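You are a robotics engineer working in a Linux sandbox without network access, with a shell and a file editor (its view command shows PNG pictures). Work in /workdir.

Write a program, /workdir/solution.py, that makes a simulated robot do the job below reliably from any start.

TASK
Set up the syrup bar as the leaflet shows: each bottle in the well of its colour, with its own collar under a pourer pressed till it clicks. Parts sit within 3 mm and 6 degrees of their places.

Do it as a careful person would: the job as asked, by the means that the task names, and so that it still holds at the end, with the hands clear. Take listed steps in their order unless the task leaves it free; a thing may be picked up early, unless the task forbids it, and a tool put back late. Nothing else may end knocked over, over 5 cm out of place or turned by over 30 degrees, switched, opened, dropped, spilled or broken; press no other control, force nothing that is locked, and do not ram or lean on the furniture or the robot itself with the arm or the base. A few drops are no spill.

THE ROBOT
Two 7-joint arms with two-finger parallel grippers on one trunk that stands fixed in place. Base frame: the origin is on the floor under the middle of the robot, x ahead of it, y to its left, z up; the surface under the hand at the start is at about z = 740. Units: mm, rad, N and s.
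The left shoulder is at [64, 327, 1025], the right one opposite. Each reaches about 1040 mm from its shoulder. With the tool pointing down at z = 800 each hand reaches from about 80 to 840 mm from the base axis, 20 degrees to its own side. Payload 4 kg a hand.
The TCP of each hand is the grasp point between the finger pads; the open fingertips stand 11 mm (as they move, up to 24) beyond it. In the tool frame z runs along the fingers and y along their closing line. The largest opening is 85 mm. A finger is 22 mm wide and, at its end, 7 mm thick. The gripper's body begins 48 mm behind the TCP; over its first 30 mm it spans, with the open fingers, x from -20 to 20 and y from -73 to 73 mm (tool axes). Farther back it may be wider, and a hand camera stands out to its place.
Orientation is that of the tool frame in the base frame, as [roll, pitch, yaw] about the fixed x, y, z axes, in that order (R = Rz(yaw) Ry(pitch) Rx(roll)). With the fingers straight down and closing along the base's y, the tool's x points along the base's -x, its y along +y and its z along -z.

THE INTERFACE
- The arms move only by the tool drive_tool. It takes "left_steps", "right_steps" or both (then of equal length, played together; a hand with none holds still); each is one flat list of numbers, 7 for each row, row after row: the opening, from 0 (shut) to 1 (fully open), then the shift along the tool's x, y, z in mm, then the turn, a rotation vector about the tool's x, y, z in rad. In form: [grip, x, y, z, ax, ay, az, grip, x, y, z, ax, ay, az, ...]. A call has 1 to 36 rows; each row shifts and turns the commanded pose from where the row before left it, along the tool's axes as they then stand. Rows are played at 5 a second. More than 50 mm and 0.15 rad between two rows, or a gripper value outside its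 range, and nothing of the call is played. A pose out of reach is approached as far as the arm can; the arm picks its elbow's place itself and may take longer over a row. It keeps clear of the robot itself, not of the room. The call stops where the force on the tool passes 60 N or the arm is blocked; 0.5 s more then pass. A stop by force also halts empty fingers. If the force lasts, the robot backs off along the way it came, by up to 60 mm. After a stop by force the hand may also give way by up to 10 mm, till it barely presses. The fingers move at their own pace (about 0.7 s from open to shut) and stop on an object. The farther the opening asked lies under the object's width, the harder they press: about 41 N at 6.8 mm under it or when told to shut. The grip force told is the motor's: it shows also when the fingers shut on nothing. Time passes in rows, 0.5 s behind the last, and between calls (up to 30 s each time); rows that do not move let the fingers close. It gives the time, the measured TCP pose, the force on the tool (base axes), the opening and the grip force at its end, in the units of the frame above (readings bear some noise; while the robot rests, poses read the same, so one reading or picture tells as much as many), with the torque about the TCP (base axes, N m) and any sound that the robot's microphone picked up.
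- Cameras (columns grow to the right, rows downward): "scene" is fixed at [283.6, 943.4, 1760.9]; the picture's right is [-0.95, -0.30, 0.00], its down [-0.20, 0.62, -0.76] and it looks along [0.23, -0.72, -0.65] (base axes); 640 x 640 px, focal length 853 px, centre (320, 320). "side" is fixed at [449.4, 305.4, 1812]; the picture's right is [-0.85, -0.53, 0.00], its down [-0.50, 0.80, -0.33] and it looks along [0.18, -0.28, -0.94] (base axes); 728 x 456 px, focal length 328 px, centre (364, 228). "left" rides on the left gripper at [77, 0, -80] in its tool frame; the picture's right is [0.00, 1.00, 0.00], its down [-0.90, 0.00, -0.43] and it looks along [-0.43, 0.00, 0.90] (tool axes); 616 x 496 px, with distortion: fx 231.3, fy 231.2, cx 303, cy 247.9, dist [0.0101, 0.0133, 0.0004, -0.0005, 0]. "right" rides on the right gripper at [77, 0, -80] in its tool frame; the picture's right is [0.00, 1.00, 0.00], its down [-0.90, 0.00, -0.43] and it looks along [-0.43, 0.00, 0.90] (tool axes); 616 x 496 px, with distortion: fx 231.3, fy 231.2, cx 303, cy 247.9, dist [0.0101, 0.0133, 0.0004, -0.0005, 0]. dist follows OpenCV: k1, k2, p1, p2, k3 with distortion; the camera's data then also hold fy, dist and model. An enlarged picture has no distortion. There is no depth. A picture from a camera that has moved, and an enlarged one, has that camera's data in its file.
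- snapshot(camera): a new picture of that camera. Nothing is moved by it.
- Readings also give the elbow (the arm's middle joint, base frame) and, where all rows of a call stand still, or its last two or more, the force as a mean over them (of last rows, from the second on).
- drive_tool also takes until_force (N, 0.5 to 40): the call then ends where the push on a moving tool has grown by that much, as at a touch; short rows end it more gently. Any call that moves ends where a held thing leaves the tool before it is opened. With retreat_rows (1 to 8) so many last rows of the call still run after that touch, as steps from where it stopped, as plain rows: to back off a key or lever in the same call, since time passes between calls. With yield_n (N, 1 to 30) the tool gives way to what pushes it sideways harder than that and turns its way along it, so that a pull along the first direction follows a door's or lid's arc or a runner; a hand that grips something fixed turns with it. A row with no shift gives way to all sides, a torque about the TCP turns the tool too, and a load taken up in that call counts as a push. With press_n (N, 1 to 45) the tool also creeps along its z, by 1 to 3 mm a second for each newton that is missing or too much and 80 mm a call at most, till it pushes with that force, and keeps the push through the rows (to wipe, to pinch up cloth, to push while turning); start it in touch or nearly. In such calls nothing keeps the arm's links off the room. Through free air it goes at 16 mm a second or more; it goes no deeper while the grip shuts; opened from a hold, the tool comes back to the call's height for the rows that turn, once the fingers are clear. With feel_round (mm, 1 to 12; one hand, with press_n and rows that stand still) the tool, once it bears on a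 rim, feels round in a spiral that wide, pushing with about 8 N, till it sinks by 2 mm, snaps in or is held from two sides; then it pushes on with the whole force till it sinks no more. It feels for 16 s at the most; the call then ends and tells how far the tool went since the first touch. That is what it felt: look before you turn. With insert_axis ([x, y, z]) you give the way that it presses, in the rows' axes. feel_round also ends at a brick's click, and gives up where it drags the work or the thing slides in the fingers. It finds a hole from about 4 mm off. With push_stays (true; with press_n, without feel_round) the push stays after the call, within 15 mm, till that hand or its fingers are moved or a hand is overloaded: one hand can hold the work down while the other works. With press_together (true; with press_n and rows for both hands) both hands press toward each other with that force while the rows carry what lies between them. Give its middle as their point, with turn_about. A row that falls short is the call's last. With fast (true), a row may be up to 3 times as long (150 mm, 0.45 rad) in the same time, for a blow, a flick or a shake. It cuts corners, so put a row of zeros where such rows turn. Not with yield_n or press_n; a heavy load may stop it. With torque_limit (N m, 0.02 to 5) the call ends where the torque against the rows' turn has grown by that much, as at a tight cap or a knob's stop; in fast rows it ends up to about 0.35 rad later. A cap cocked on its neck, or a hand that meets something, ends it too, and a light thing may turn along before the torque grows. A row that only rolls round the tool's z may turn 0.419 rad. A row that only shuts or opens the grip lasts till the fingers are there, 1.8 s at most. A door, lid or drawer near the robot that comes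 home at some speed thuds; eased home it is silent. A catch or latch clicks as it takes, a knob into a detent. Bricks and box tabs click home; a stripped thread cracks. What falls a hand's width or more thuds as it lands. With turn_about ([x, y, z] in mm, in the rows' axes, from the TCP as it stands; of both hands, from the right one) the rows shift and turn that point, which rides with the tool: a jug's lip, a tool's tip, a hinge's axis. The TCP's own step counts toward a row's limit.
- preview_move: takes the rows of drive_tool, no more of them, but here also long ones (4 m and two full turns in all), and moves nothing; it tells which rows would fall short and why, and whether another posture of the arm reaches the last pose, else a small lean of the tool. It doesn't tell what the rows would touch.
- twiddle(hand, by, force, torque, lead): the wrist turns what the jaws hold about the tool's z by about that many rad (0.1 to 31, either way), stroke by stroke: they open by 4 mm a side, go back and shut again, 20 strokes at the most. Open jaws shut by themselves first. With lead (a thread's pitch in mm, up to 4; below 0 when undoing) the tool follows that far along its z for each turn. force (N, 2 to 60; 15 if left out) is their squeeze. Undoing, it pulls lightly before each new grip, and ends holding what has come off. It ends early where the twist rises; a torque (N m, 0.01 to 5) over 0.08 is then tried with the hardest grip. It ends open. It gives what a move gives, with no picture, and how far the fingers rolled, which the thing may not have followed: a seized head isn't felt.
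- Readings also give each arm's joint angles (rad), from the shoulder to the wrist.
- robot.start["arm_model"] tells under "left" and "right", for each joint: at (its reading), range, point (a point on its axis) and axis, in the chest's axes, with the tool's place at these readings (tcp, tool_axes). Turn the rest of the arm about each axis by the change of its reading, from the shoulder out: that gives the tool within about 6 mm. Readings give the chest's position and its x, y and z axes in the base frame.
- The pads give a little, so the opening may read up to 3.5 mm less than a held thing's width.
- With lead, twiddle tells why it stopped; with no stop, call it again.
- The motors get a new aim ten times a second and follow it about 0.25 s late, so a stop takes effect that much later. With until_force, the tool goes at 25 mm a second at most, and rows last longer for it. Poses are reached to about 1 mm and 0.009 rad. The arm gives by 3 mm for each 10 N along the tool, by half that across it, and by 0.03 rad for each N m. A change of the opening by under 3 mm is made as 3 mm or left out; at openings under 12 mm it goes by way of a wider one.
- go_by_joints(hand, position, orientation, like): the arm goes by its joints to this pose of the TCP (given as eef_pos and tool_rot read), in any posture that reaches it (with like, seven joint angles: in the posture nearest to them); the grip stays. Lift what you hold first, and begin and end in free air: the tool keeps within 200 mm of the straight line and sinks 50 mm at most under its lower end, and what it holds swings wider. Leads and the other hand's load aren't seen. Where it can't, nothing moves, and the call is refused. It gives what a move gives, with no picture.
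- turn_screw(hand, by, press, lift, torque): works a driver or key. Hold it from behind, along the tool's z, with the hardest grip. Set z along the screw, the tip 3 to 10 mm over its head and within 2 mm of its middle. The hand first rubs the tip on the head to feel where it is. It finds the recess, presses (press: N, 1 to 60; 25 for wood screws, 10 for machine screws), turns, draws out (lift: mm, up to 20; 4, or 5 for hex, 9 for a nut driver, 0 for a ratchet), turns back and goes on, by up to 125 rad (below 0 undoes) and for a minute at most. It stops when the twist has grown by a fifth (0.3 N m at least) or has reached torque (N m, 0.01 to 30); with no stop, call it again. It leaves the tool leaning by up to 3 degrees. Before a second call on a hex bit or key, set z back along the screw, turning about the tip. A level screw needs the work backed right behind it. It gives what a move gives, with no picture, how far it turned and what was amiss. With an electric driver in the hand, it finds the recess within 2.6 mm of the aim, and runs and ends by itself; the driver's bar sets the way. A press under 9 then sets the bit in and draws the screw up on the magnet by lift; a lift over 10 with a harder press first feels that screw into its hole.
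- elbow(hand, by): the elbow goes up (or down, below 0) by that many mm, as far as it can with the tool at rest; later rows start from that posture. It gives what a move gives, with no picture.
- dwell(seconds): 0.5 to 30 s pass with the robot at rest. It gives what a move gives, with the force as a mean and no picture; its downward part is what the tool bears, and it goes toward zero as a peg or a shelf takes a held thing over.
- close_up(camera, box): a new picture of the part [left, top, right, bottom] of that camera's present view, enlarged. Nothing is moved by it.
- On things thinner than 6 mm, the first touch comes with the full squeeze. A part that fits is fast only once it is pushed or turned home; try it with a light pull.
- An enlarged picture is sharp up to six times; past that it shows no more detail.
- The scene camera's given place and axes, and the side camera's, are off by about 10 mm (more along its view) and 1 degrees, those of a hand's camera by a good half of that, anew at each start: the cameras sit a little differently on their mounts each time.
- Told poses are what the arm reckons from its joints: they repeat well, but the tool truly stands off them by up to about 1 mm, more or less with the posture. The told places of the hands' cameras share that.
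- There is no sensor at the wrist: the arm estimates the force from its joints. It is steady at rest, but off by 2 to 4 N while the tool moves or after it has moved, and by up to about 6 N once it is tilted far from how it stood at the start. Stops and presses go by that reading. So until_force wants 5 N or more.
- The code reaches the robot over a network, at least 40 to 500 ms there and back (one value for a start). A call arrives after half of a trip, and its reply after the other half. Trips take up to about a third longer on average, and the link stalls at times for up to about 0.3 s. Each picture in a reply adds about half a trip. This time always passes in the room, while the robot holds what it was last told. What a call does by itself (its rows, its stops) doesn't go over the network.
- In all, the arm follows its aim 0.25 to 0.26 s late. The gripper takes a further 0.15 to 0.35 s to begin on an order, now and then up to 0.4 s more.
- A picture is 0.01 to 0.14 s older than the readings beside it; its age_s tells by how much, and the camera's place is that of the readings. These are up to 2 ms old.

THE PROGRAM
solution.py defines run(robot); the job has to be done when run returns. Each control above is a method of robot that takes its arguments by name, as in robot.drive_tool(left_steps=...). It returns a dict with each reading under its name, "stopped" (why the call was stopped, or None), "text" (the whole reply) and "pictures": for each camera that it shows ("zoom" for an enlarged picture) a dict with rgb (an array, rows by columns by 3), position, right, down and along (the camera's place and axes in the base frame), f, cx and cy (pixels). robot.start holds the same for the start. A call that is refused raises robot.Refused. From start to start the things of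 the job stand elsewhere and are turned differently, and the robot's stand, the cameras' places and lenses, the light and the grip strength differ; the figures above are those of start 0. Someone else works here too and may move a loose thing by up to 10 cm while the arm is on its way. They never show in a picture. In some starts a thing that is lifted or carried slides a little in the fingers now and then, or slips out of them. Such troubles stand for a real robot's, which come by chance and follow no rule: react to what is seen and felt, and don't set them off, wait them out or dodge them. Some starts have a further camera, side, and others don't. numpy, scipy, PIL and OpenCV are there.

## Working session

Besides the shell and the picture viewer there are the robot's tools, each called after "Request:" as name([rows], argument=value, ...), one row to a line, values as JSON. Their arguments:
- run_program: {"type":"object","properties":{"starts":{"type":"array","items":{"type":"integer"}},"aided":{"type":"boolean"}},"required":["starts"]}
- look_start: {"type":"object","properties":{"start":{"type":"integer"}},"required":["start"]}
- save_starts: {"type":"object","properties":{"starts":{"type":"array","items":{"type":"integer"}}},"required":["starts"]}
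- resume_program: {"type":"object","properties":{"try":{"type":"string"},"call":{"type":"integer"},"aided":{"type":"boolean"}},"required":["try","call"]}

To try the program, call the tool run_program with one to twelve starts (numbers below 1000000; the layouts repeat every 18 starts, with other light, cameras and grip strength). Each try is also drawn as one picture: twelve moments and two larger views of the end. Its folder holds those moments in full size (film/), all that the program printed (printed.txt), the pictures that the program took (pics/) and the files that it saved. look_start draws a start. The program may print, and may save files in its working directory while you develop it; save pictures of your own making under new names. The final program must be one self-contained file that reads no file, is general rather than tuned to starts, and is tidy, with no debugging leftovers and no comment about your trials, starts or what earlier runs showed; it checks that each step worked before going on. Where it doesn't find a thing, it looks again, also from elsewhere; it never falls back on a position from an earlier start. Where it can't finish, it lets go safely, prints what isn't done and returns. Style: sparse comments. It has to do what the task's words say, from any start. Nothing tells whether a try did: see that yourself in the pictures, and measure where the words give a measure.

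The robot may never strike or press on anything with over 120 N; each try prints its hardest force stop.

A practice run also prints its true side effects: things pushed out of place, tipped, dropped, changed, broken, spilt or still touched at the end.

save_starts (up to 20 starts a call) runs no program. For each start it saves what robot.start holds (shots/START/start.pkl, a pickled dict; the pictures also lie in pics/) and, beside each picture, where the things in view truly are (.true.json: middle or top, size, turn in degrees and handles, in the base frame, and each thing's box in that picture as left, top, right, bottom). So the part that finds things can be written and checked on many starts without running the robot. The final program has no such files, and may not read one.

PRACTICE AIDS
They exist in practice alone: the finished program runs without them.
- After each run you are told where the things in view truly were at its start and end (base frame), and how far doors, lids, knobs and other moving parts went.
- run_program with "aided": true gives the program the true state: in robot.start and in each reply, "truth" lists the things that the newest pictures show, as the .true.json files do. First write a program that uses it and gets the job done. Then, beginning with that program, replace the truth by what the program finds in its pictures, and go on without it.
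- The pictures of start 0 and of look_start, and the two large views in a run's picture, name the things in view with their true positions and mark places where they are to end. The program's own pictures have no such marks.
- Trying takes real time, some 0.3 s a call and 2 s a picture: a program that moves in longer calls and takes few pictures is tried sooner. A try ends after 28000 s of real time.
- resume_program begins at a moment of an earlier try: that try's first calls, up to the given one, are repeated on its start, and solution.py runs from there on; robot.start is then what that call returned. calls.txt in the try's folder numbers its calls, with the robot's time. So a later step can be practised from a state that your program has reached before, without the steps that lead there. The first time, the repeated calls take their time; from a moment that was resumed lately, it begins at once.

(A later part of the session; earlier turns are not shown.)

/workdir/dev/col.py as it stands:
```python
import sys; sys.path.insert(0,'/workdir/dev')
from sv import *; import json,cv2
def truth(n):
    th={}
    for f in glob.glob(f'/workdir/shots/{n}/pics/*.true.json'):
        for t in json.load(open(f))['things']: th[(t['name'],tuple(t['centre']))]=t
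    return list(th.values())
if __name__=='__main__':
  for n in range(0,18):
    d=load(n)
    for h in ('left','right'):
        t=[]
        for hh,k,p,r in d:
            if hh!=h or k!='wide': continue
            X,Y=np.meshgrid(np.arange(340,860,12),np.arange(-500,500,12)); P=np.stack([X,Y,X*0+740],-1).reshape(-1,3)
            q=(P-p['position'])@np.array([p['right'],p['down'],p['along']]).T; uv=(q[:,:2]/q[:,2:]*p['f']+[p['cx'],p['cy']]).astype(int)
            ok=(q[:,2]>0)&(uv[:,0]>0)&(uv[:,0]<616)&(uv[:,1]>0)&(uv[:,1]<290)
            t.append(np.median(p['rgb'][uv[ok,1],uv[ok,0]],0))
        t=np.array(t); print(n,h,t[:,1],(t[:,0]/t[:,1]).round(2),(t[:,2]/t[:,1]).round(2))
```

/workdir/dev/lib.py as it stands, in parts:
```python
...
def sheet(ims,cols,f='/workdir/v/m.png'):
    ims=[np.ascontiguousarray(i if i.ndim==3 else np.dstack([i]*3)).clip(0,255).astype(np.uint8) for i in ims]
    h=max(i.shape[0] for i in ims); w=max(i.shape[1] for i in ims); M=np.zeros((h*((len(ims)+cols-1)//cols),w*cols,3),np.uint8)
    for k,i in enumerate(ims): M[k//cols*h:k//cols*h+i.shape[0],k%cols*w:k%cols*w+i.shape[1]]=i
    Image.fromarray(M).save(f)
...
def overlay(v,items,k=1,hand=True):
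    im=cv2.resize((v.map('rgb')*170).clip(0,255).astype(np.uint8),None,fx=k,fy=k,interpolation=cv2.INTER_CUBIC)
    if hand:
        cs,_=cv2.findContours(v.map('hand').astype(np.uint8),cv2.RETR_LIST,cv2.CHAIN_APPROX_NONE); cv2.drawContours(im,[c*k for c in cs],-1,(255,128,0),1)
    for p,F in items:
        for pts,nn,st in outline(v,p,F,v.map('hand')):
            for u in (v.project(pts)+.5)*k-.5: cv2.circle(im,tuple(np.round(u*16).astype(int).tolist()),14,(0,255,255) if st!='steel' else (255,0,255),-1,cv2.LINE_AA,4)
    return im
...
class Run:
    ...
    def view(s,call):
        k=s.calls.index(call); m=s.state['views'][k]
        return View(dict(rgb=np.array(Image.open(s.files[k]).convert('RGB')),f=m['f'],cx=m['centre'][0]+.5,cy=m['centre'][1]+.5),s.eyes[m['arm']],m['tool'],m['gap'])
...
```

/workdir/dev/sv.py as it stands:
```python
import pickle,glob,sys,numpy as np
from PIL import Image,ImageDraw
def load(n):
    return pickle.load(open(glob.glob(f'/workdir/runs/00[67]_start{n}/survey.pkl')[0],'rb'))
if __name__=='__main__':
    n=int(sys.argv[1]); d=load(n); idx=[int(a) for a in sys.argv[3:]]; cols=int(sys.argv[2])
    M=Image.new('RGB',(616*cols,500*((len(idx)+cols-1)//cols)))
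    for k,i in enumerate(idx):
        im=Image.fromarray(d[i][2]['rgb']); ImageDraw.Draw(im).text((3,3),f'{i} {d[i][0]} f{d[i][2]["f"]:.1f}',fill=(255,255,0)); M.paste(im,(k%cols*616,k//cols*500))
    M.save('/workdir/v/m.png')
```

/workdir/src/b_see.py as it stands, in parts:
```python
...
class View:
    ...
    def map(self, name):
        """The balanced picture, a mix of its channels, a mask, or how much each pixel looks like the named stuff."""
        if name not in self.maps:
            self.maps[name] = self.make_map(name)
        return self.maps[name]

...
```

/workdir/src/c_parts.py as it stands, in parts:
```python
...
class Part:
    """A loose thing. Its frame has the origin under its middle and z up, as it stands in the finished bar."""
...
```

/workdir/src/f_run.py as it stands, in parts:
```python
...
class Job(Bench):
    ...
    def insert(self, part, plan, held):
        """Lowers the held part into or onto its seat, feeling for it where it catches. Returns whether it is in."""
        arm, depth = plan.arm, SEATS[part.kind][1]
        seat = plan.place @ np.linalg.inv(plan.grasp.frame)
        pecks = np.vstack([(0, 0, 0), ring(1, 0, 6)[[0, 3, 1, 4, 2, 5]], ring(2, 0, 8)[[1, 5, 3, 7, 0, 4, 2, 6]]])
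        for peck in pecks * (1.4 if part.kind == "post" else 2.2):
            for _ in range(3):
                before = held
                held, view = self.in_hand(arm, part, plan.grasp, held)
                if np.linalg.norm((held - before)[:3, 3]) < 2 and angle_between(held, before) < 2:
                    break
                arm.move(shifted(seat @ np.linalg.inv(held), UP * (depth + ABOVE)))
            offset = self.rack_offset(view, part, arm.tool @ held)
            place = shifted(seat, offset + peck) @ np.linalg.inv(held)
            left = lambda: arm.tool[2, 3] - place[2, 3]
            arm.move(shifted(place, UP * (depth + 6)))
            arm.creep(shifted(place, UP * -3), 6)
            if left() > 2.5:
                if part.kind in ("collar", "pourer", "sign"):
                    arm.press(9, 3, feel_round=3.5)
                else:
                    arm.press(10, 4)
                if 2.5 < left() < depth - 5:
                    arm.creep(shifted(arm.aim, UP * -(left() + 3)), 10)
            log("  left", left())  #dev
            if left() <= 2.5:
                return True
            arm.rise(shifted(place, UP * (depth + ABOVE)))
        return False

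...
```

View /workdir/runs/014_start0/film.png

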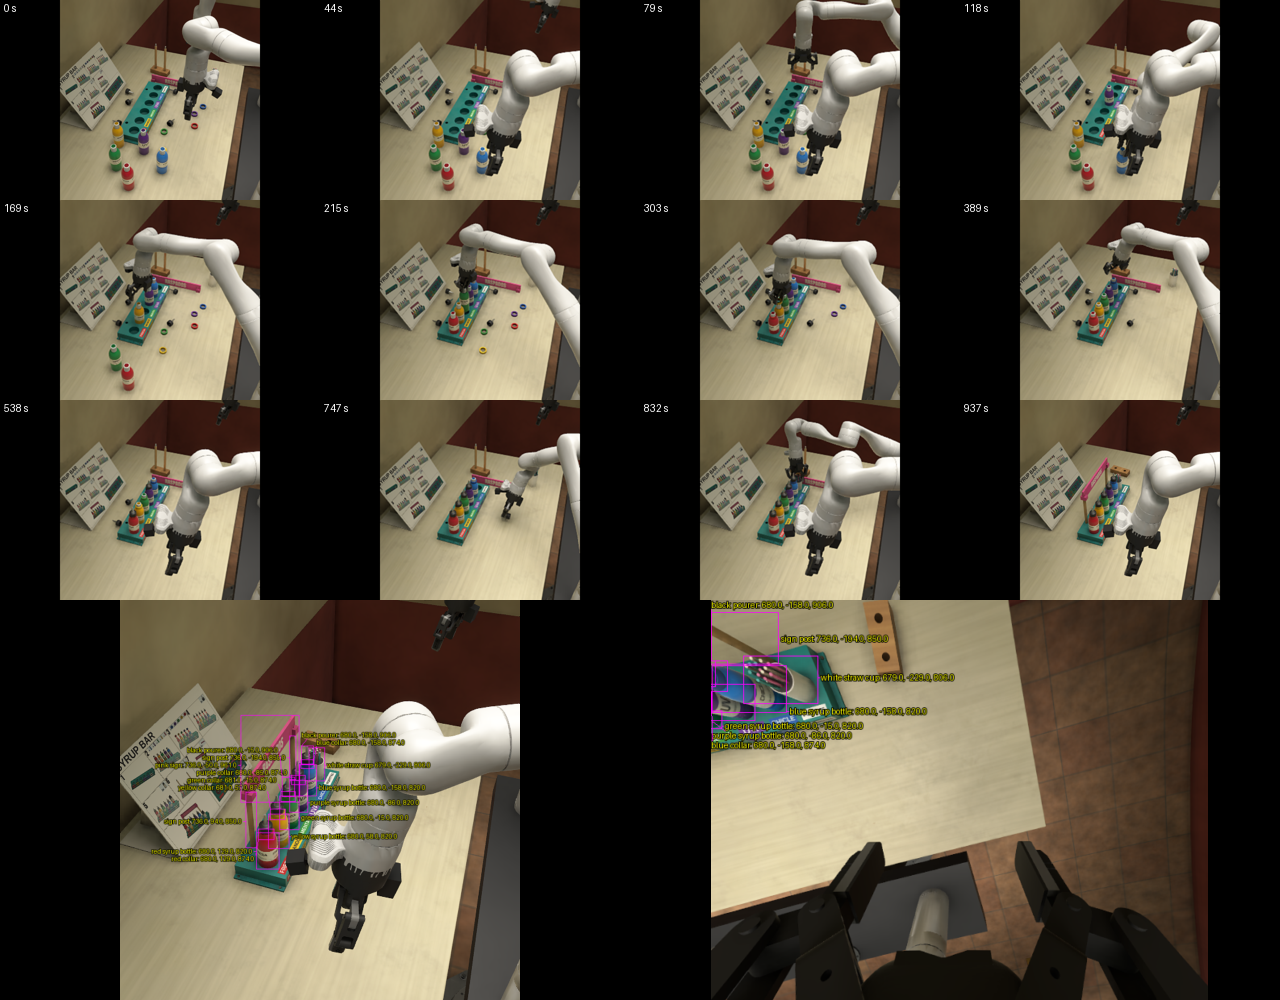

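```bash
cd /workdir && sed -i 's/log("  left", left())/log("  remaining", round(left(), 1))/' src/f_run.py; L=runs/014*/log.txt; f(){ awk -v a=$1 -v b=$2 '$1>=a && $1<=b' $L | grep -v "in hand" | sed -E 's/ q \[[^]]*\]//; s/\{\}//; s/, .insert_axis.: \[[^]]*\]//' | cut -c1-${3:-210}; }; f 47 67; f 268 274;  f 320 346 260; f 604 630 260
```

```text
48   right 18  at [595.2 208.4 950.1] [36.1 20.3 -0.3] err [-0.1  0.3  0.4] F [1.0, -0.1, 0.2] gap 85.2 []
50    around red bottle 0.88 False
50    around yellow bottle 0.81 False
50    around green bottle 0.75 False
50    around purple bottle 0.41 False
50    around blue bottle 0.84 False
50    around yellow collar 1.0 False
50    around green collar 0.63 False
51   right 2  at [595.4 208.1 949.7] [36.1 19.8 -0.1] err [ 0.1 -0.   0. ] F [1.5, -0.6, 0.3] gap 85.2 []
52 inspect purple bottle [-1.4 -1.7  0. ] 0.0 0.67 at [597.4 209.  739.8]
53   right 2  at [595.3 208.1 949.6] [36.1 19.8 -0.1] err [ 0.  -0.  -0.1] F [1.6, -0.5, 0.3] gap 42.5 []
54   right 3  at [593.9 206.3 922.2] [36.1 19.8 -0.1] err [ 0.  -0.2 -0.5] F [1.2, 0.7, 0.3] gap 42.5 []
55   right 7 {'until_force': 8} at [594.4 205.9 890. ] [36.  20.1  0.1] err [ 0.5 -0.6  0.3] F [1.1, -1.5, 0.8] gap 42.5 []
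56   right 2  at [594.2 206.  890.3] [36.  20.2  0.1] err [ 0.2 -0.3  0.5] F [0.7, -1.2, 0.6] gap 23.5 []
58   right 4  at [594.1 206.2 931.1] [36.  20.1  0.1] err [ 0.2 -0.3 -0.6] F [0.8, -0.1, -2.2] gap 23.5 []
59   right 21  at [674.7 -87.6 939.4] [23.8 20.   0.1] err [-1.1  0.4 -0.3] F [0.7, -1.1, -2.9] gap 23.5 []
60   rack offset [-0.4 -0.1] 0.92
61   right 2  at [675.6 -88.6 931.3] [23.8 20.   0.1] err [ 0.1 -0.4 -0.1] F [1.5, 0.3, -3.5] gap 23.5 []
62   right 8 {'until_force': 6} at [675.7 -87.8 896.2] [23.8 20.   0.1] err [0.2 0.4 2.8] F [1.6, -0.4, -1.5] gap 23.5 ["stopped in row 8 (right hand): the force on the tool changed by as much as was asked; the
62   left -0.15795003970958987
63   right 2  at [675.7 -87.8 896.3] [23.8 20.1  0.1] err [0.  0.  0.1] F [1.0, -0.3, 0.2] gap 36.0 []
64   right 4  at [675.5 -87.4 938.7] [23.8 20.1  0.1] err [-0.2  0.4  0.4] F [0.2, 0.6, -1.4] gap 36.0 []
65   right 3  at [675.7 -88.4 955.6] [24.3 20.  -0. ] err [-0.1 -0.4 -0.1] F [1.7, 0.6, -0.6] gap 36.0 []
66   right 2  at [675.7 -88.4 955.3] [24.3 20.  -0. ] err [-0.1 -0.3 -0.4] F [1.7, 0.5, -0.6] gap 85.2 []
67 confirm purple bottle [-0.7  0.6] 0.79
67 == checkpoint 107.8
67 plan blue bottle right 0.39 direct pick [481.5 276.6 889.7] [48. 20. -0.] 42.0 place [ 675.9 -160.   895.7] [24. 20. -0.] 36.0
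269   left 19  at [525.7  -8.6 919.6] [-109.9  -45.2    0.1] err [ 0.7  0.3 -0.2] F [0.3, 1.4, -1.5] gap 85.2 []
271    around pourer 0.89 False
272   left 5  at [525.1  -8.7 825.5] [-109.8  -45.2    0.1] err [ 0.1  0.2 -0.3] F [-0.6, 0.5, -0.9] gap 85.2 []
273 inspect pourer [0. 0. 0.] 0.0 0.0 at [533.2  14.2 755.8]
273 FAILURE the pourer is not where it was
274   left 4  at [525.   -8.5 868.1] [-109.8  -45.1    0.1] err [-0.1  0.2  0.6] F [-0.3, 0.2, -1.8] gap 85.2 []
320   right 2  at [ 832.1 -160.3  827.4] [-6.5 25.2 -0.1] err [ 0.4 -0.   0.2] F [1.9, 0.9, -0.6] gap 49.9 []
321   right 3  at [ 832.1 -161.1  802. ] [-5.6 24.9  0.2] err [ 0.3 -0.4  0.5] F [0.2, -0.8, 0.1] gap 49.9 []
322   right 7 {'until_force': 8} at [ 831.6 -160.9  767.8] [-5.5 25.   0.4] err [-0.2 -0.2  0.5] F [1.0, -1.4, 0.4] gap 49.9 []
323   right 2  at [ 831.4 -160.6  767.9] [-5.6 25.1 -0. ] err [-0.4  0.1  0.5] F [-0.7, -0.5, 0.3] gap 31.7 []
325   right 4  at [ 831.5 -160.4  809.2] [-5.6 24.8 -0.2] err [-0.3  0.3 -0.1] F [0.6, -0.6, -0.4] gap 31.7 []
326   right 33  at [675.6 -97.6 929.2] [-107.7  -65.1   -0.1] err [-0.6 -0.5  0.2] F [1.6, -0.4, 2.1] gap 31.7 []
328   right 3  at [675.4 -99.1 930.5] [-108.2  -62.5    0.1] err [-0.3 -0.5  0.4] F [0.0, 1.3, -0.1] gap 31.7 []
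329   rack offset [0. 0.] nan
330   right 2  at [675.2 -98.7 921.2] [-108.2  -62.5    0.1] err [-0.5 -0.1  0.1] F [2.7, -0.2, -0.4] gap 31.7 []
331   right 5 {'until_force': 6} at [675.5 -97.9 915.8] [-108.1  -62.5    0. ] err [-0.2  0.7 14.7] F [2.3, -0.1, 1.2] gap 31.7 ["stopped in row 4 (right hand): the force on the tool changed by as much as was asked; the commanded pose now lies on the row's lin
332   right 3 {'press_n': 9, 'feel_round': 3.5} at [675.9 -96.9 904.3] [-107.9  -63.6    0.3] err [  0.4   1.  -11.5] F [1.9, 0.3, 2.9] gap 31.7 ['the right tool went since the first touch: [0.1, 0.2, -10.1]', 'stopped in row 3 (right hand): it sank and bears 
332   left 0.2419176130968026
333   right 2  at [675.9 -97.1 903.9] [-107.9  -63.6    0.3] err [ 0.  -0.2 -0.4] F [1.4, -0.6, 1.1] gap 43.2 []
334   right 4  at [675.8 -97.4 945.3] [-108.1  -63.5    0.3] err [-0.1 -0.3 -0.6] F [1.7, -0.9, -0.6] gap 43.2 []
335   right 3  at [676.7 -97.3 962.5] [-107.9  -64.7   -0. ] err [ 0.5 -0.2 -0.5] F [1.7, 0.4, 1.0] gap 43.2 []
336   right 2  at [676.8 -97.3 962.5] [-107.9  -64.7   -0. ] err [ 0.5 -0.1 -0.3] F [1.6, 0.4, 0.9] gap 85.2 []
337 confirm pourer [0.3 0.8] 0.7
339   right 24  at [686.7 -84.1 970.9] [14.8  5.9  0.1] err [-0.3  0.2 -0.2] F [0.1, -0.6, 0.8] gap 85.2 []
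340   right 2  at [686.8 -84.1 971.1] [14.8  5.9  0.1] err [-0.1  0.1  0. ] F [0.1, -0.6, 0.8] gap 14.9 []
341   right 3  at [686.8 -84.9 942.4] [14.8  5.9  0.1] err [-0.2 -0.6  0.3] F [1.8, -1.2, -0.1] gap 14.9 []
342   right 5 {'until_force': 6} at [687.7 -83.8 927.2] [14.8  5.8  0.1] err [0.7 0.5 6.1] F [2.6, 0.3, -0.4] gap 14.9 ["stopped in row 5 (right hand): the force on the tool changed by as much as was asked; the commanded pose now lies on the row's line, as far
343   right 6 {'press_n': 20} at [689.  -83.  926.2] [14.8  6.5  0.1] err [ 1.3  0.8 -1. ] F [-2.0, -0.7, 20.4] gap 14.9 ['heard: snap']
344   right 4  at [685.3 -85.9 959.7] [15.1  5.8  0. ] err [ -1.7  -1.6 -16.4] F [0.1, 0.1, 0.4] gap 14.9 []
345   right 3  at [687.4 -84.2 975.9] [15.1  5.8  0. ] err [ 0.4  0.1 -0.2] F [1.7, -1.1, -0.3] gap 14.9 []
346   right 2  at [687.4 -84.3 975.8] [15.1  5.8  0. ] err [ 0.3 -0.  -0.3] F [1.6, -1.0, -0.2] gap 85.2 []
346 clicked True
346 == checkpoint 504.8
346 plan pourer right 1.88 direct pick [ 582.2 -255.2  766.6] [-15. -12.  -0.] 49.5 place [669.7 134.2 898.8] [-24.  78.  -0.] 43.5
605   right 19  at [ 399.3 -489.7 1130.4] [-14.9  12.    0.3] err [-0.7  0.3  0.4] F [-0.6, 0.2, -0.5] gap 85.2 []
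607   left 23  at [ 583.3 -324.   917.2] [-0.9 57.   0.2] err [-1.4 -0.4 -2.6] F [-1.4, 1.6, -2.5] gap 84.7 []
609    around sign 0.99 True
610   left 5  at [ 584.6 -323.8  847.2] [-0.9 57.2 -0.1] err [-0.1 -0.2  0.1] F [-1.4, 2.6, -4.2] gap 84.7 []
611 inspect sign [0.8 0.3 0. ] 0.0 0.93 at [ 595.2 -323.5  739.8]
612   left 2  at [ 584.7 -323.7  846.7] [-0.9 57.1 -0.2] err [ 0.  -0.  -0.4] F [-1.1, 2.9, -4.2] gap 26.4 []
613   left 3  at [ 585.4 -322.9  817.8] [-1.  57.2 -0.2] err [-0.1  0.4  0.4] F [-1.3, 2.9, -4.4] gap 26.4 []
614   left 7 {'until_force': 8} at [ 585.9 -323.4  787.8] [-0.9 57.  -0.2] err [ 0.4 -0.1  0.7] F [-1.4, 1.9, -1.6] gap 26.4 []
615   left 2  at [ 585.8 -322.6  787.6] [-0.8 56.6 -0.2] err [0.2 0.7 0.3] F [-2.0, 2.1, -3.3] gap 7.9 []
617   left 4  at [ 586.3 -323.3  828.5] [-1.1 56.8  0.3] err [ 0.8  0.  -0.6] F [-1.4, 3.2, -4.1] gap 7.9 []
618   left 29  at [ 735.7  -40.6 1016.4] [-89.8  57.1   0.1] err [-0.  -0.1  0.3] F [-0.4, 1.5, -1.3] gap 7.9 []
619   rack offset [-0.2 -0.1] 1.0
620   left 2  at [ 735.   -41.2 1008. ] [-90.   57.    0.2] err [-0.4 -0.5  0.4] F [-0.5, 1.2, -1.1] gap 7.9 []
621   left 6 {'until_force': 6} at [735.9 -40.7 984.4] [-89.9  56.7   0.2] err [0.5 0.  1.8] F [-1.5, 1.6, 0.8] gap 7.9 ["stopped in row 6 (left hand): the force on the tool changed by as much as was asked; the commanded pose now lies on the row's line, as far
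621   left -1.1792034102221578
622   left 2  at [735.8 -40.7 984.5] [-90.   56.8   0.1] err [-0.1  0.   0.1] F [-1.2, 1.9, 0.4] gap 19.9 []
623   left 4  at [ 735.   -41.6 1026.5] [-89.9  56.8   0.2] err [-0.8 -0.9  0. ] F [-0.9, 1.8, -1.0] gap 19.9 []
624   left 3  at [ 735.4  -40.8 1045.8] [-89.9  56.8   0.2] err [-0.3 -0.3  0.7] F [-1.1, 1.8, -0.1] gap 19.9 []
625   left 2  at [ 735.7  -40.8 1045.8] [-89.9  57.   -0.2] err [ 0.1 -0.3  0.5] F [-0.7, 1.9, -0.3] gap 85.2 []
626 confirm sign [0.2 0.1] 0.91
628   left 19  at [ 401.   490.8 1128. ] [14.7 12.2 -0.1] err [ 1.   0.8 -2. ] F [0.5, 1.2, -1.7] gap 85.2 []
```

```bash
cd /workdir && L=runs/014*/log.txt; grep -E "around" $L | awk '{print $1,$(NF-2),$(NF-1),$NF}' | sort -k3,3n | head -12 | tr '\n' ';'; echo; grep -E "^[0-9]+   left -?[0-9.e-]+$" $L | awk '{printf "%s:%.1f ",$1,$3}'; echo; grep -E "press_n" $L | sed -E 's/ q \[[^]]*\]//; s/, .insert_axis.: \[[^]]*\]//; s/ at \[[^]]*\] \[[^]]*\]//' | cut -c1-250; grep -E "preview" $L | cut -c1-300; awk '$1>=445 && $1<=487' $L | grep -E "seen pourer|no way|seen post|seen cup"; grep "seen pourer" $L
```

```text
565 post nan True;586 post nan True;50 bottle 0.41 False;159 collar 0.54 False;181 collar 0.54 False;71 bottle 0.57 False;417 pourer 0.58 False;50 collar 0.63 False;223 collar 0.66 False;159 collar 0.67 False;317 pourer 0.67 True;159 collar 0.72 False;
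62:-0.2 83:0.1 107:-0.1 128:-0.2 150:-0.3 171:-0.2 193:-0.4 214:-0.6 239:-3.3 262:-2.7 332:0.2 362:-0.3 395:0.6 429:0.5 523:-1.1 556:-0.2 577:-0.2 598:0.3 621:-1.2 
238   left 3 {'press_n': 9, 'feel_round': 3.5} err [ -4.3  -2.8 -11.2] F [2.5, 2.8, 7.0] gap 34.8 ['the left tool went since the first touch: [-3.5, -3.4, -10.9]']
332   right 3 {'press_n': 9, 'feel_round': 3.5} err [  0.4   1.  -11.5] F [1.9, 0.3, 2.9] gap 31.7 ['the right tool went since the first touch: [0.1, 0.2, -10.1]', 'stopped in row 3 (right hand): it sank and bears again, or is held from two sides; th
343   right 6 {'press_n': 20} err [ 1.3  0.8 -1. ] F [-2.0, -0.7, 20.4] gap 14.9 ['heard: snap']
375   left 6 {'press_n': 20} err [ 0.9  0.  -0.1] F [-2.0, 1.8, 19.4] gap 14.9 []
376   left 6 {'press_n': 30} err [ 1.1 -0.2 -0.6] F [-4.6, 2.7, 30.1] gap 15.1 ['heard: snap']
407   left 6 {'press_n': 20} err [ 1.8 -0.5  0. ] F [-2.7, 2.1, 20.2] gap 14.9 []
408   left 6 {'press_n': 30} err [ 1.  -0.7 -1.1] F [-3.6, 2.6, 29.6] gap 14.9 ['heard: snap']
441   right 6 {'press_n': 20} err [ 1.3  0.5 -0.1] F [-2.4, -1.3, 19.0] gap 14.9 []
442   right 6 {'press_n': 30} err [ 1.   0.5 -1. ] F [-4.4, -3.2, 29.8] gap 14.9 ['heard: snap']
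523   left 3 {'press_n': 9, 'feel_round': 3.5} err [ -0.7   0.2 -10.7] F [-1.8, 3.9, -2.7] gap 31.7 ['the left tool went since the first touch: [-0.8, 0.1, -10.3]', 'stopped in row 3 (left hand): it sank and bears again, or is held from two sides; th
536   right 6 {'press_n': 20} err [ 0.4 -0.2 -0.4] F [-0.4, -0.7, 19.0] gap 14.9 []
537   right 6 {'press_n': 30} err [ 1.6  0.2 -0.8] F [-2.9, -0.9, 29.8] gap 14.9 ['heard: snap']
445 FAILURE there is no way to place the pourer
482   no way True
485   no way True
487 seen cup [(0.75, 382.6, -408.7, 1), (0.29, 870.0, -94.2, 1), (0.29, 893.9, -144.3, 1)]
487 seen post [(0.99, 761.6, -428.2, 1), (0.79, 696.5, -418.5, 1), (0.1, 298.2, -563.8, 0), (0.08, 722.7, 560.2, 0)]
487 seen pourer [(0.67, 773.5, 94.7, 0), (0.5, 783.1, 92.6, 1)]
46 seen pourer [(0.86, 805.1, -65.3, 0), (0.86, 851.6, -162.6, 0), (0.82, 533.2, 14.2, 0), (0.79, 566.8, -250.7, 0), (0.73, 773.1, 95.1, 0), (0.61, 803.3, -73.4, 1), (0.59, 843.6, -162.0, 1)]
313 seen pourer [(0.84, 805.1, -65.1, 0), (0.82, 851.7, -162.5, 0), (0.8, 499.8, -38.8, 0), (0.8, 566.7, -250.9, 0), (0.74, 790.3, 92.0, 0), (0.58, 803.2, -73.5, 1), (0.58, 843.8, -161.9, 1)]
487 seen pourer [(0.67, 773.5, 94.7, 0), (0.5, 783.1, 92.6, 1)]
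```

```bash
cd /workdir/dev && cat > pv.py <<'E'
from lib import *
r=Run(sys.argv[1]); cols=int(sys.argv[2]); w=int(sys.argv[3]); ims=[]
for c in map(int,sys.argv[4:]):
    v=r.view(c); im=overlay(v,[])
    for call,kind,colour,F,*_ in r.state.get('fits',[]):
        if call==c: im=overlay(v,[(Part(kind,colour),F)])
    im=cv2.resize(im,(w,int(w*500/616)),interpolation=cv2.INTER_AREA); cv2.putText(im,f'{c} f{v.f:.0f}',(3,14),0,.5,(255,255,0),1); ims.append(im)
sheet(ims,cols)
E
python3 pv.py 014 4 450 57 60 126 188 230 233 258 324 327 360 498 554 572 575 588 619
```

```text
(no output)
```

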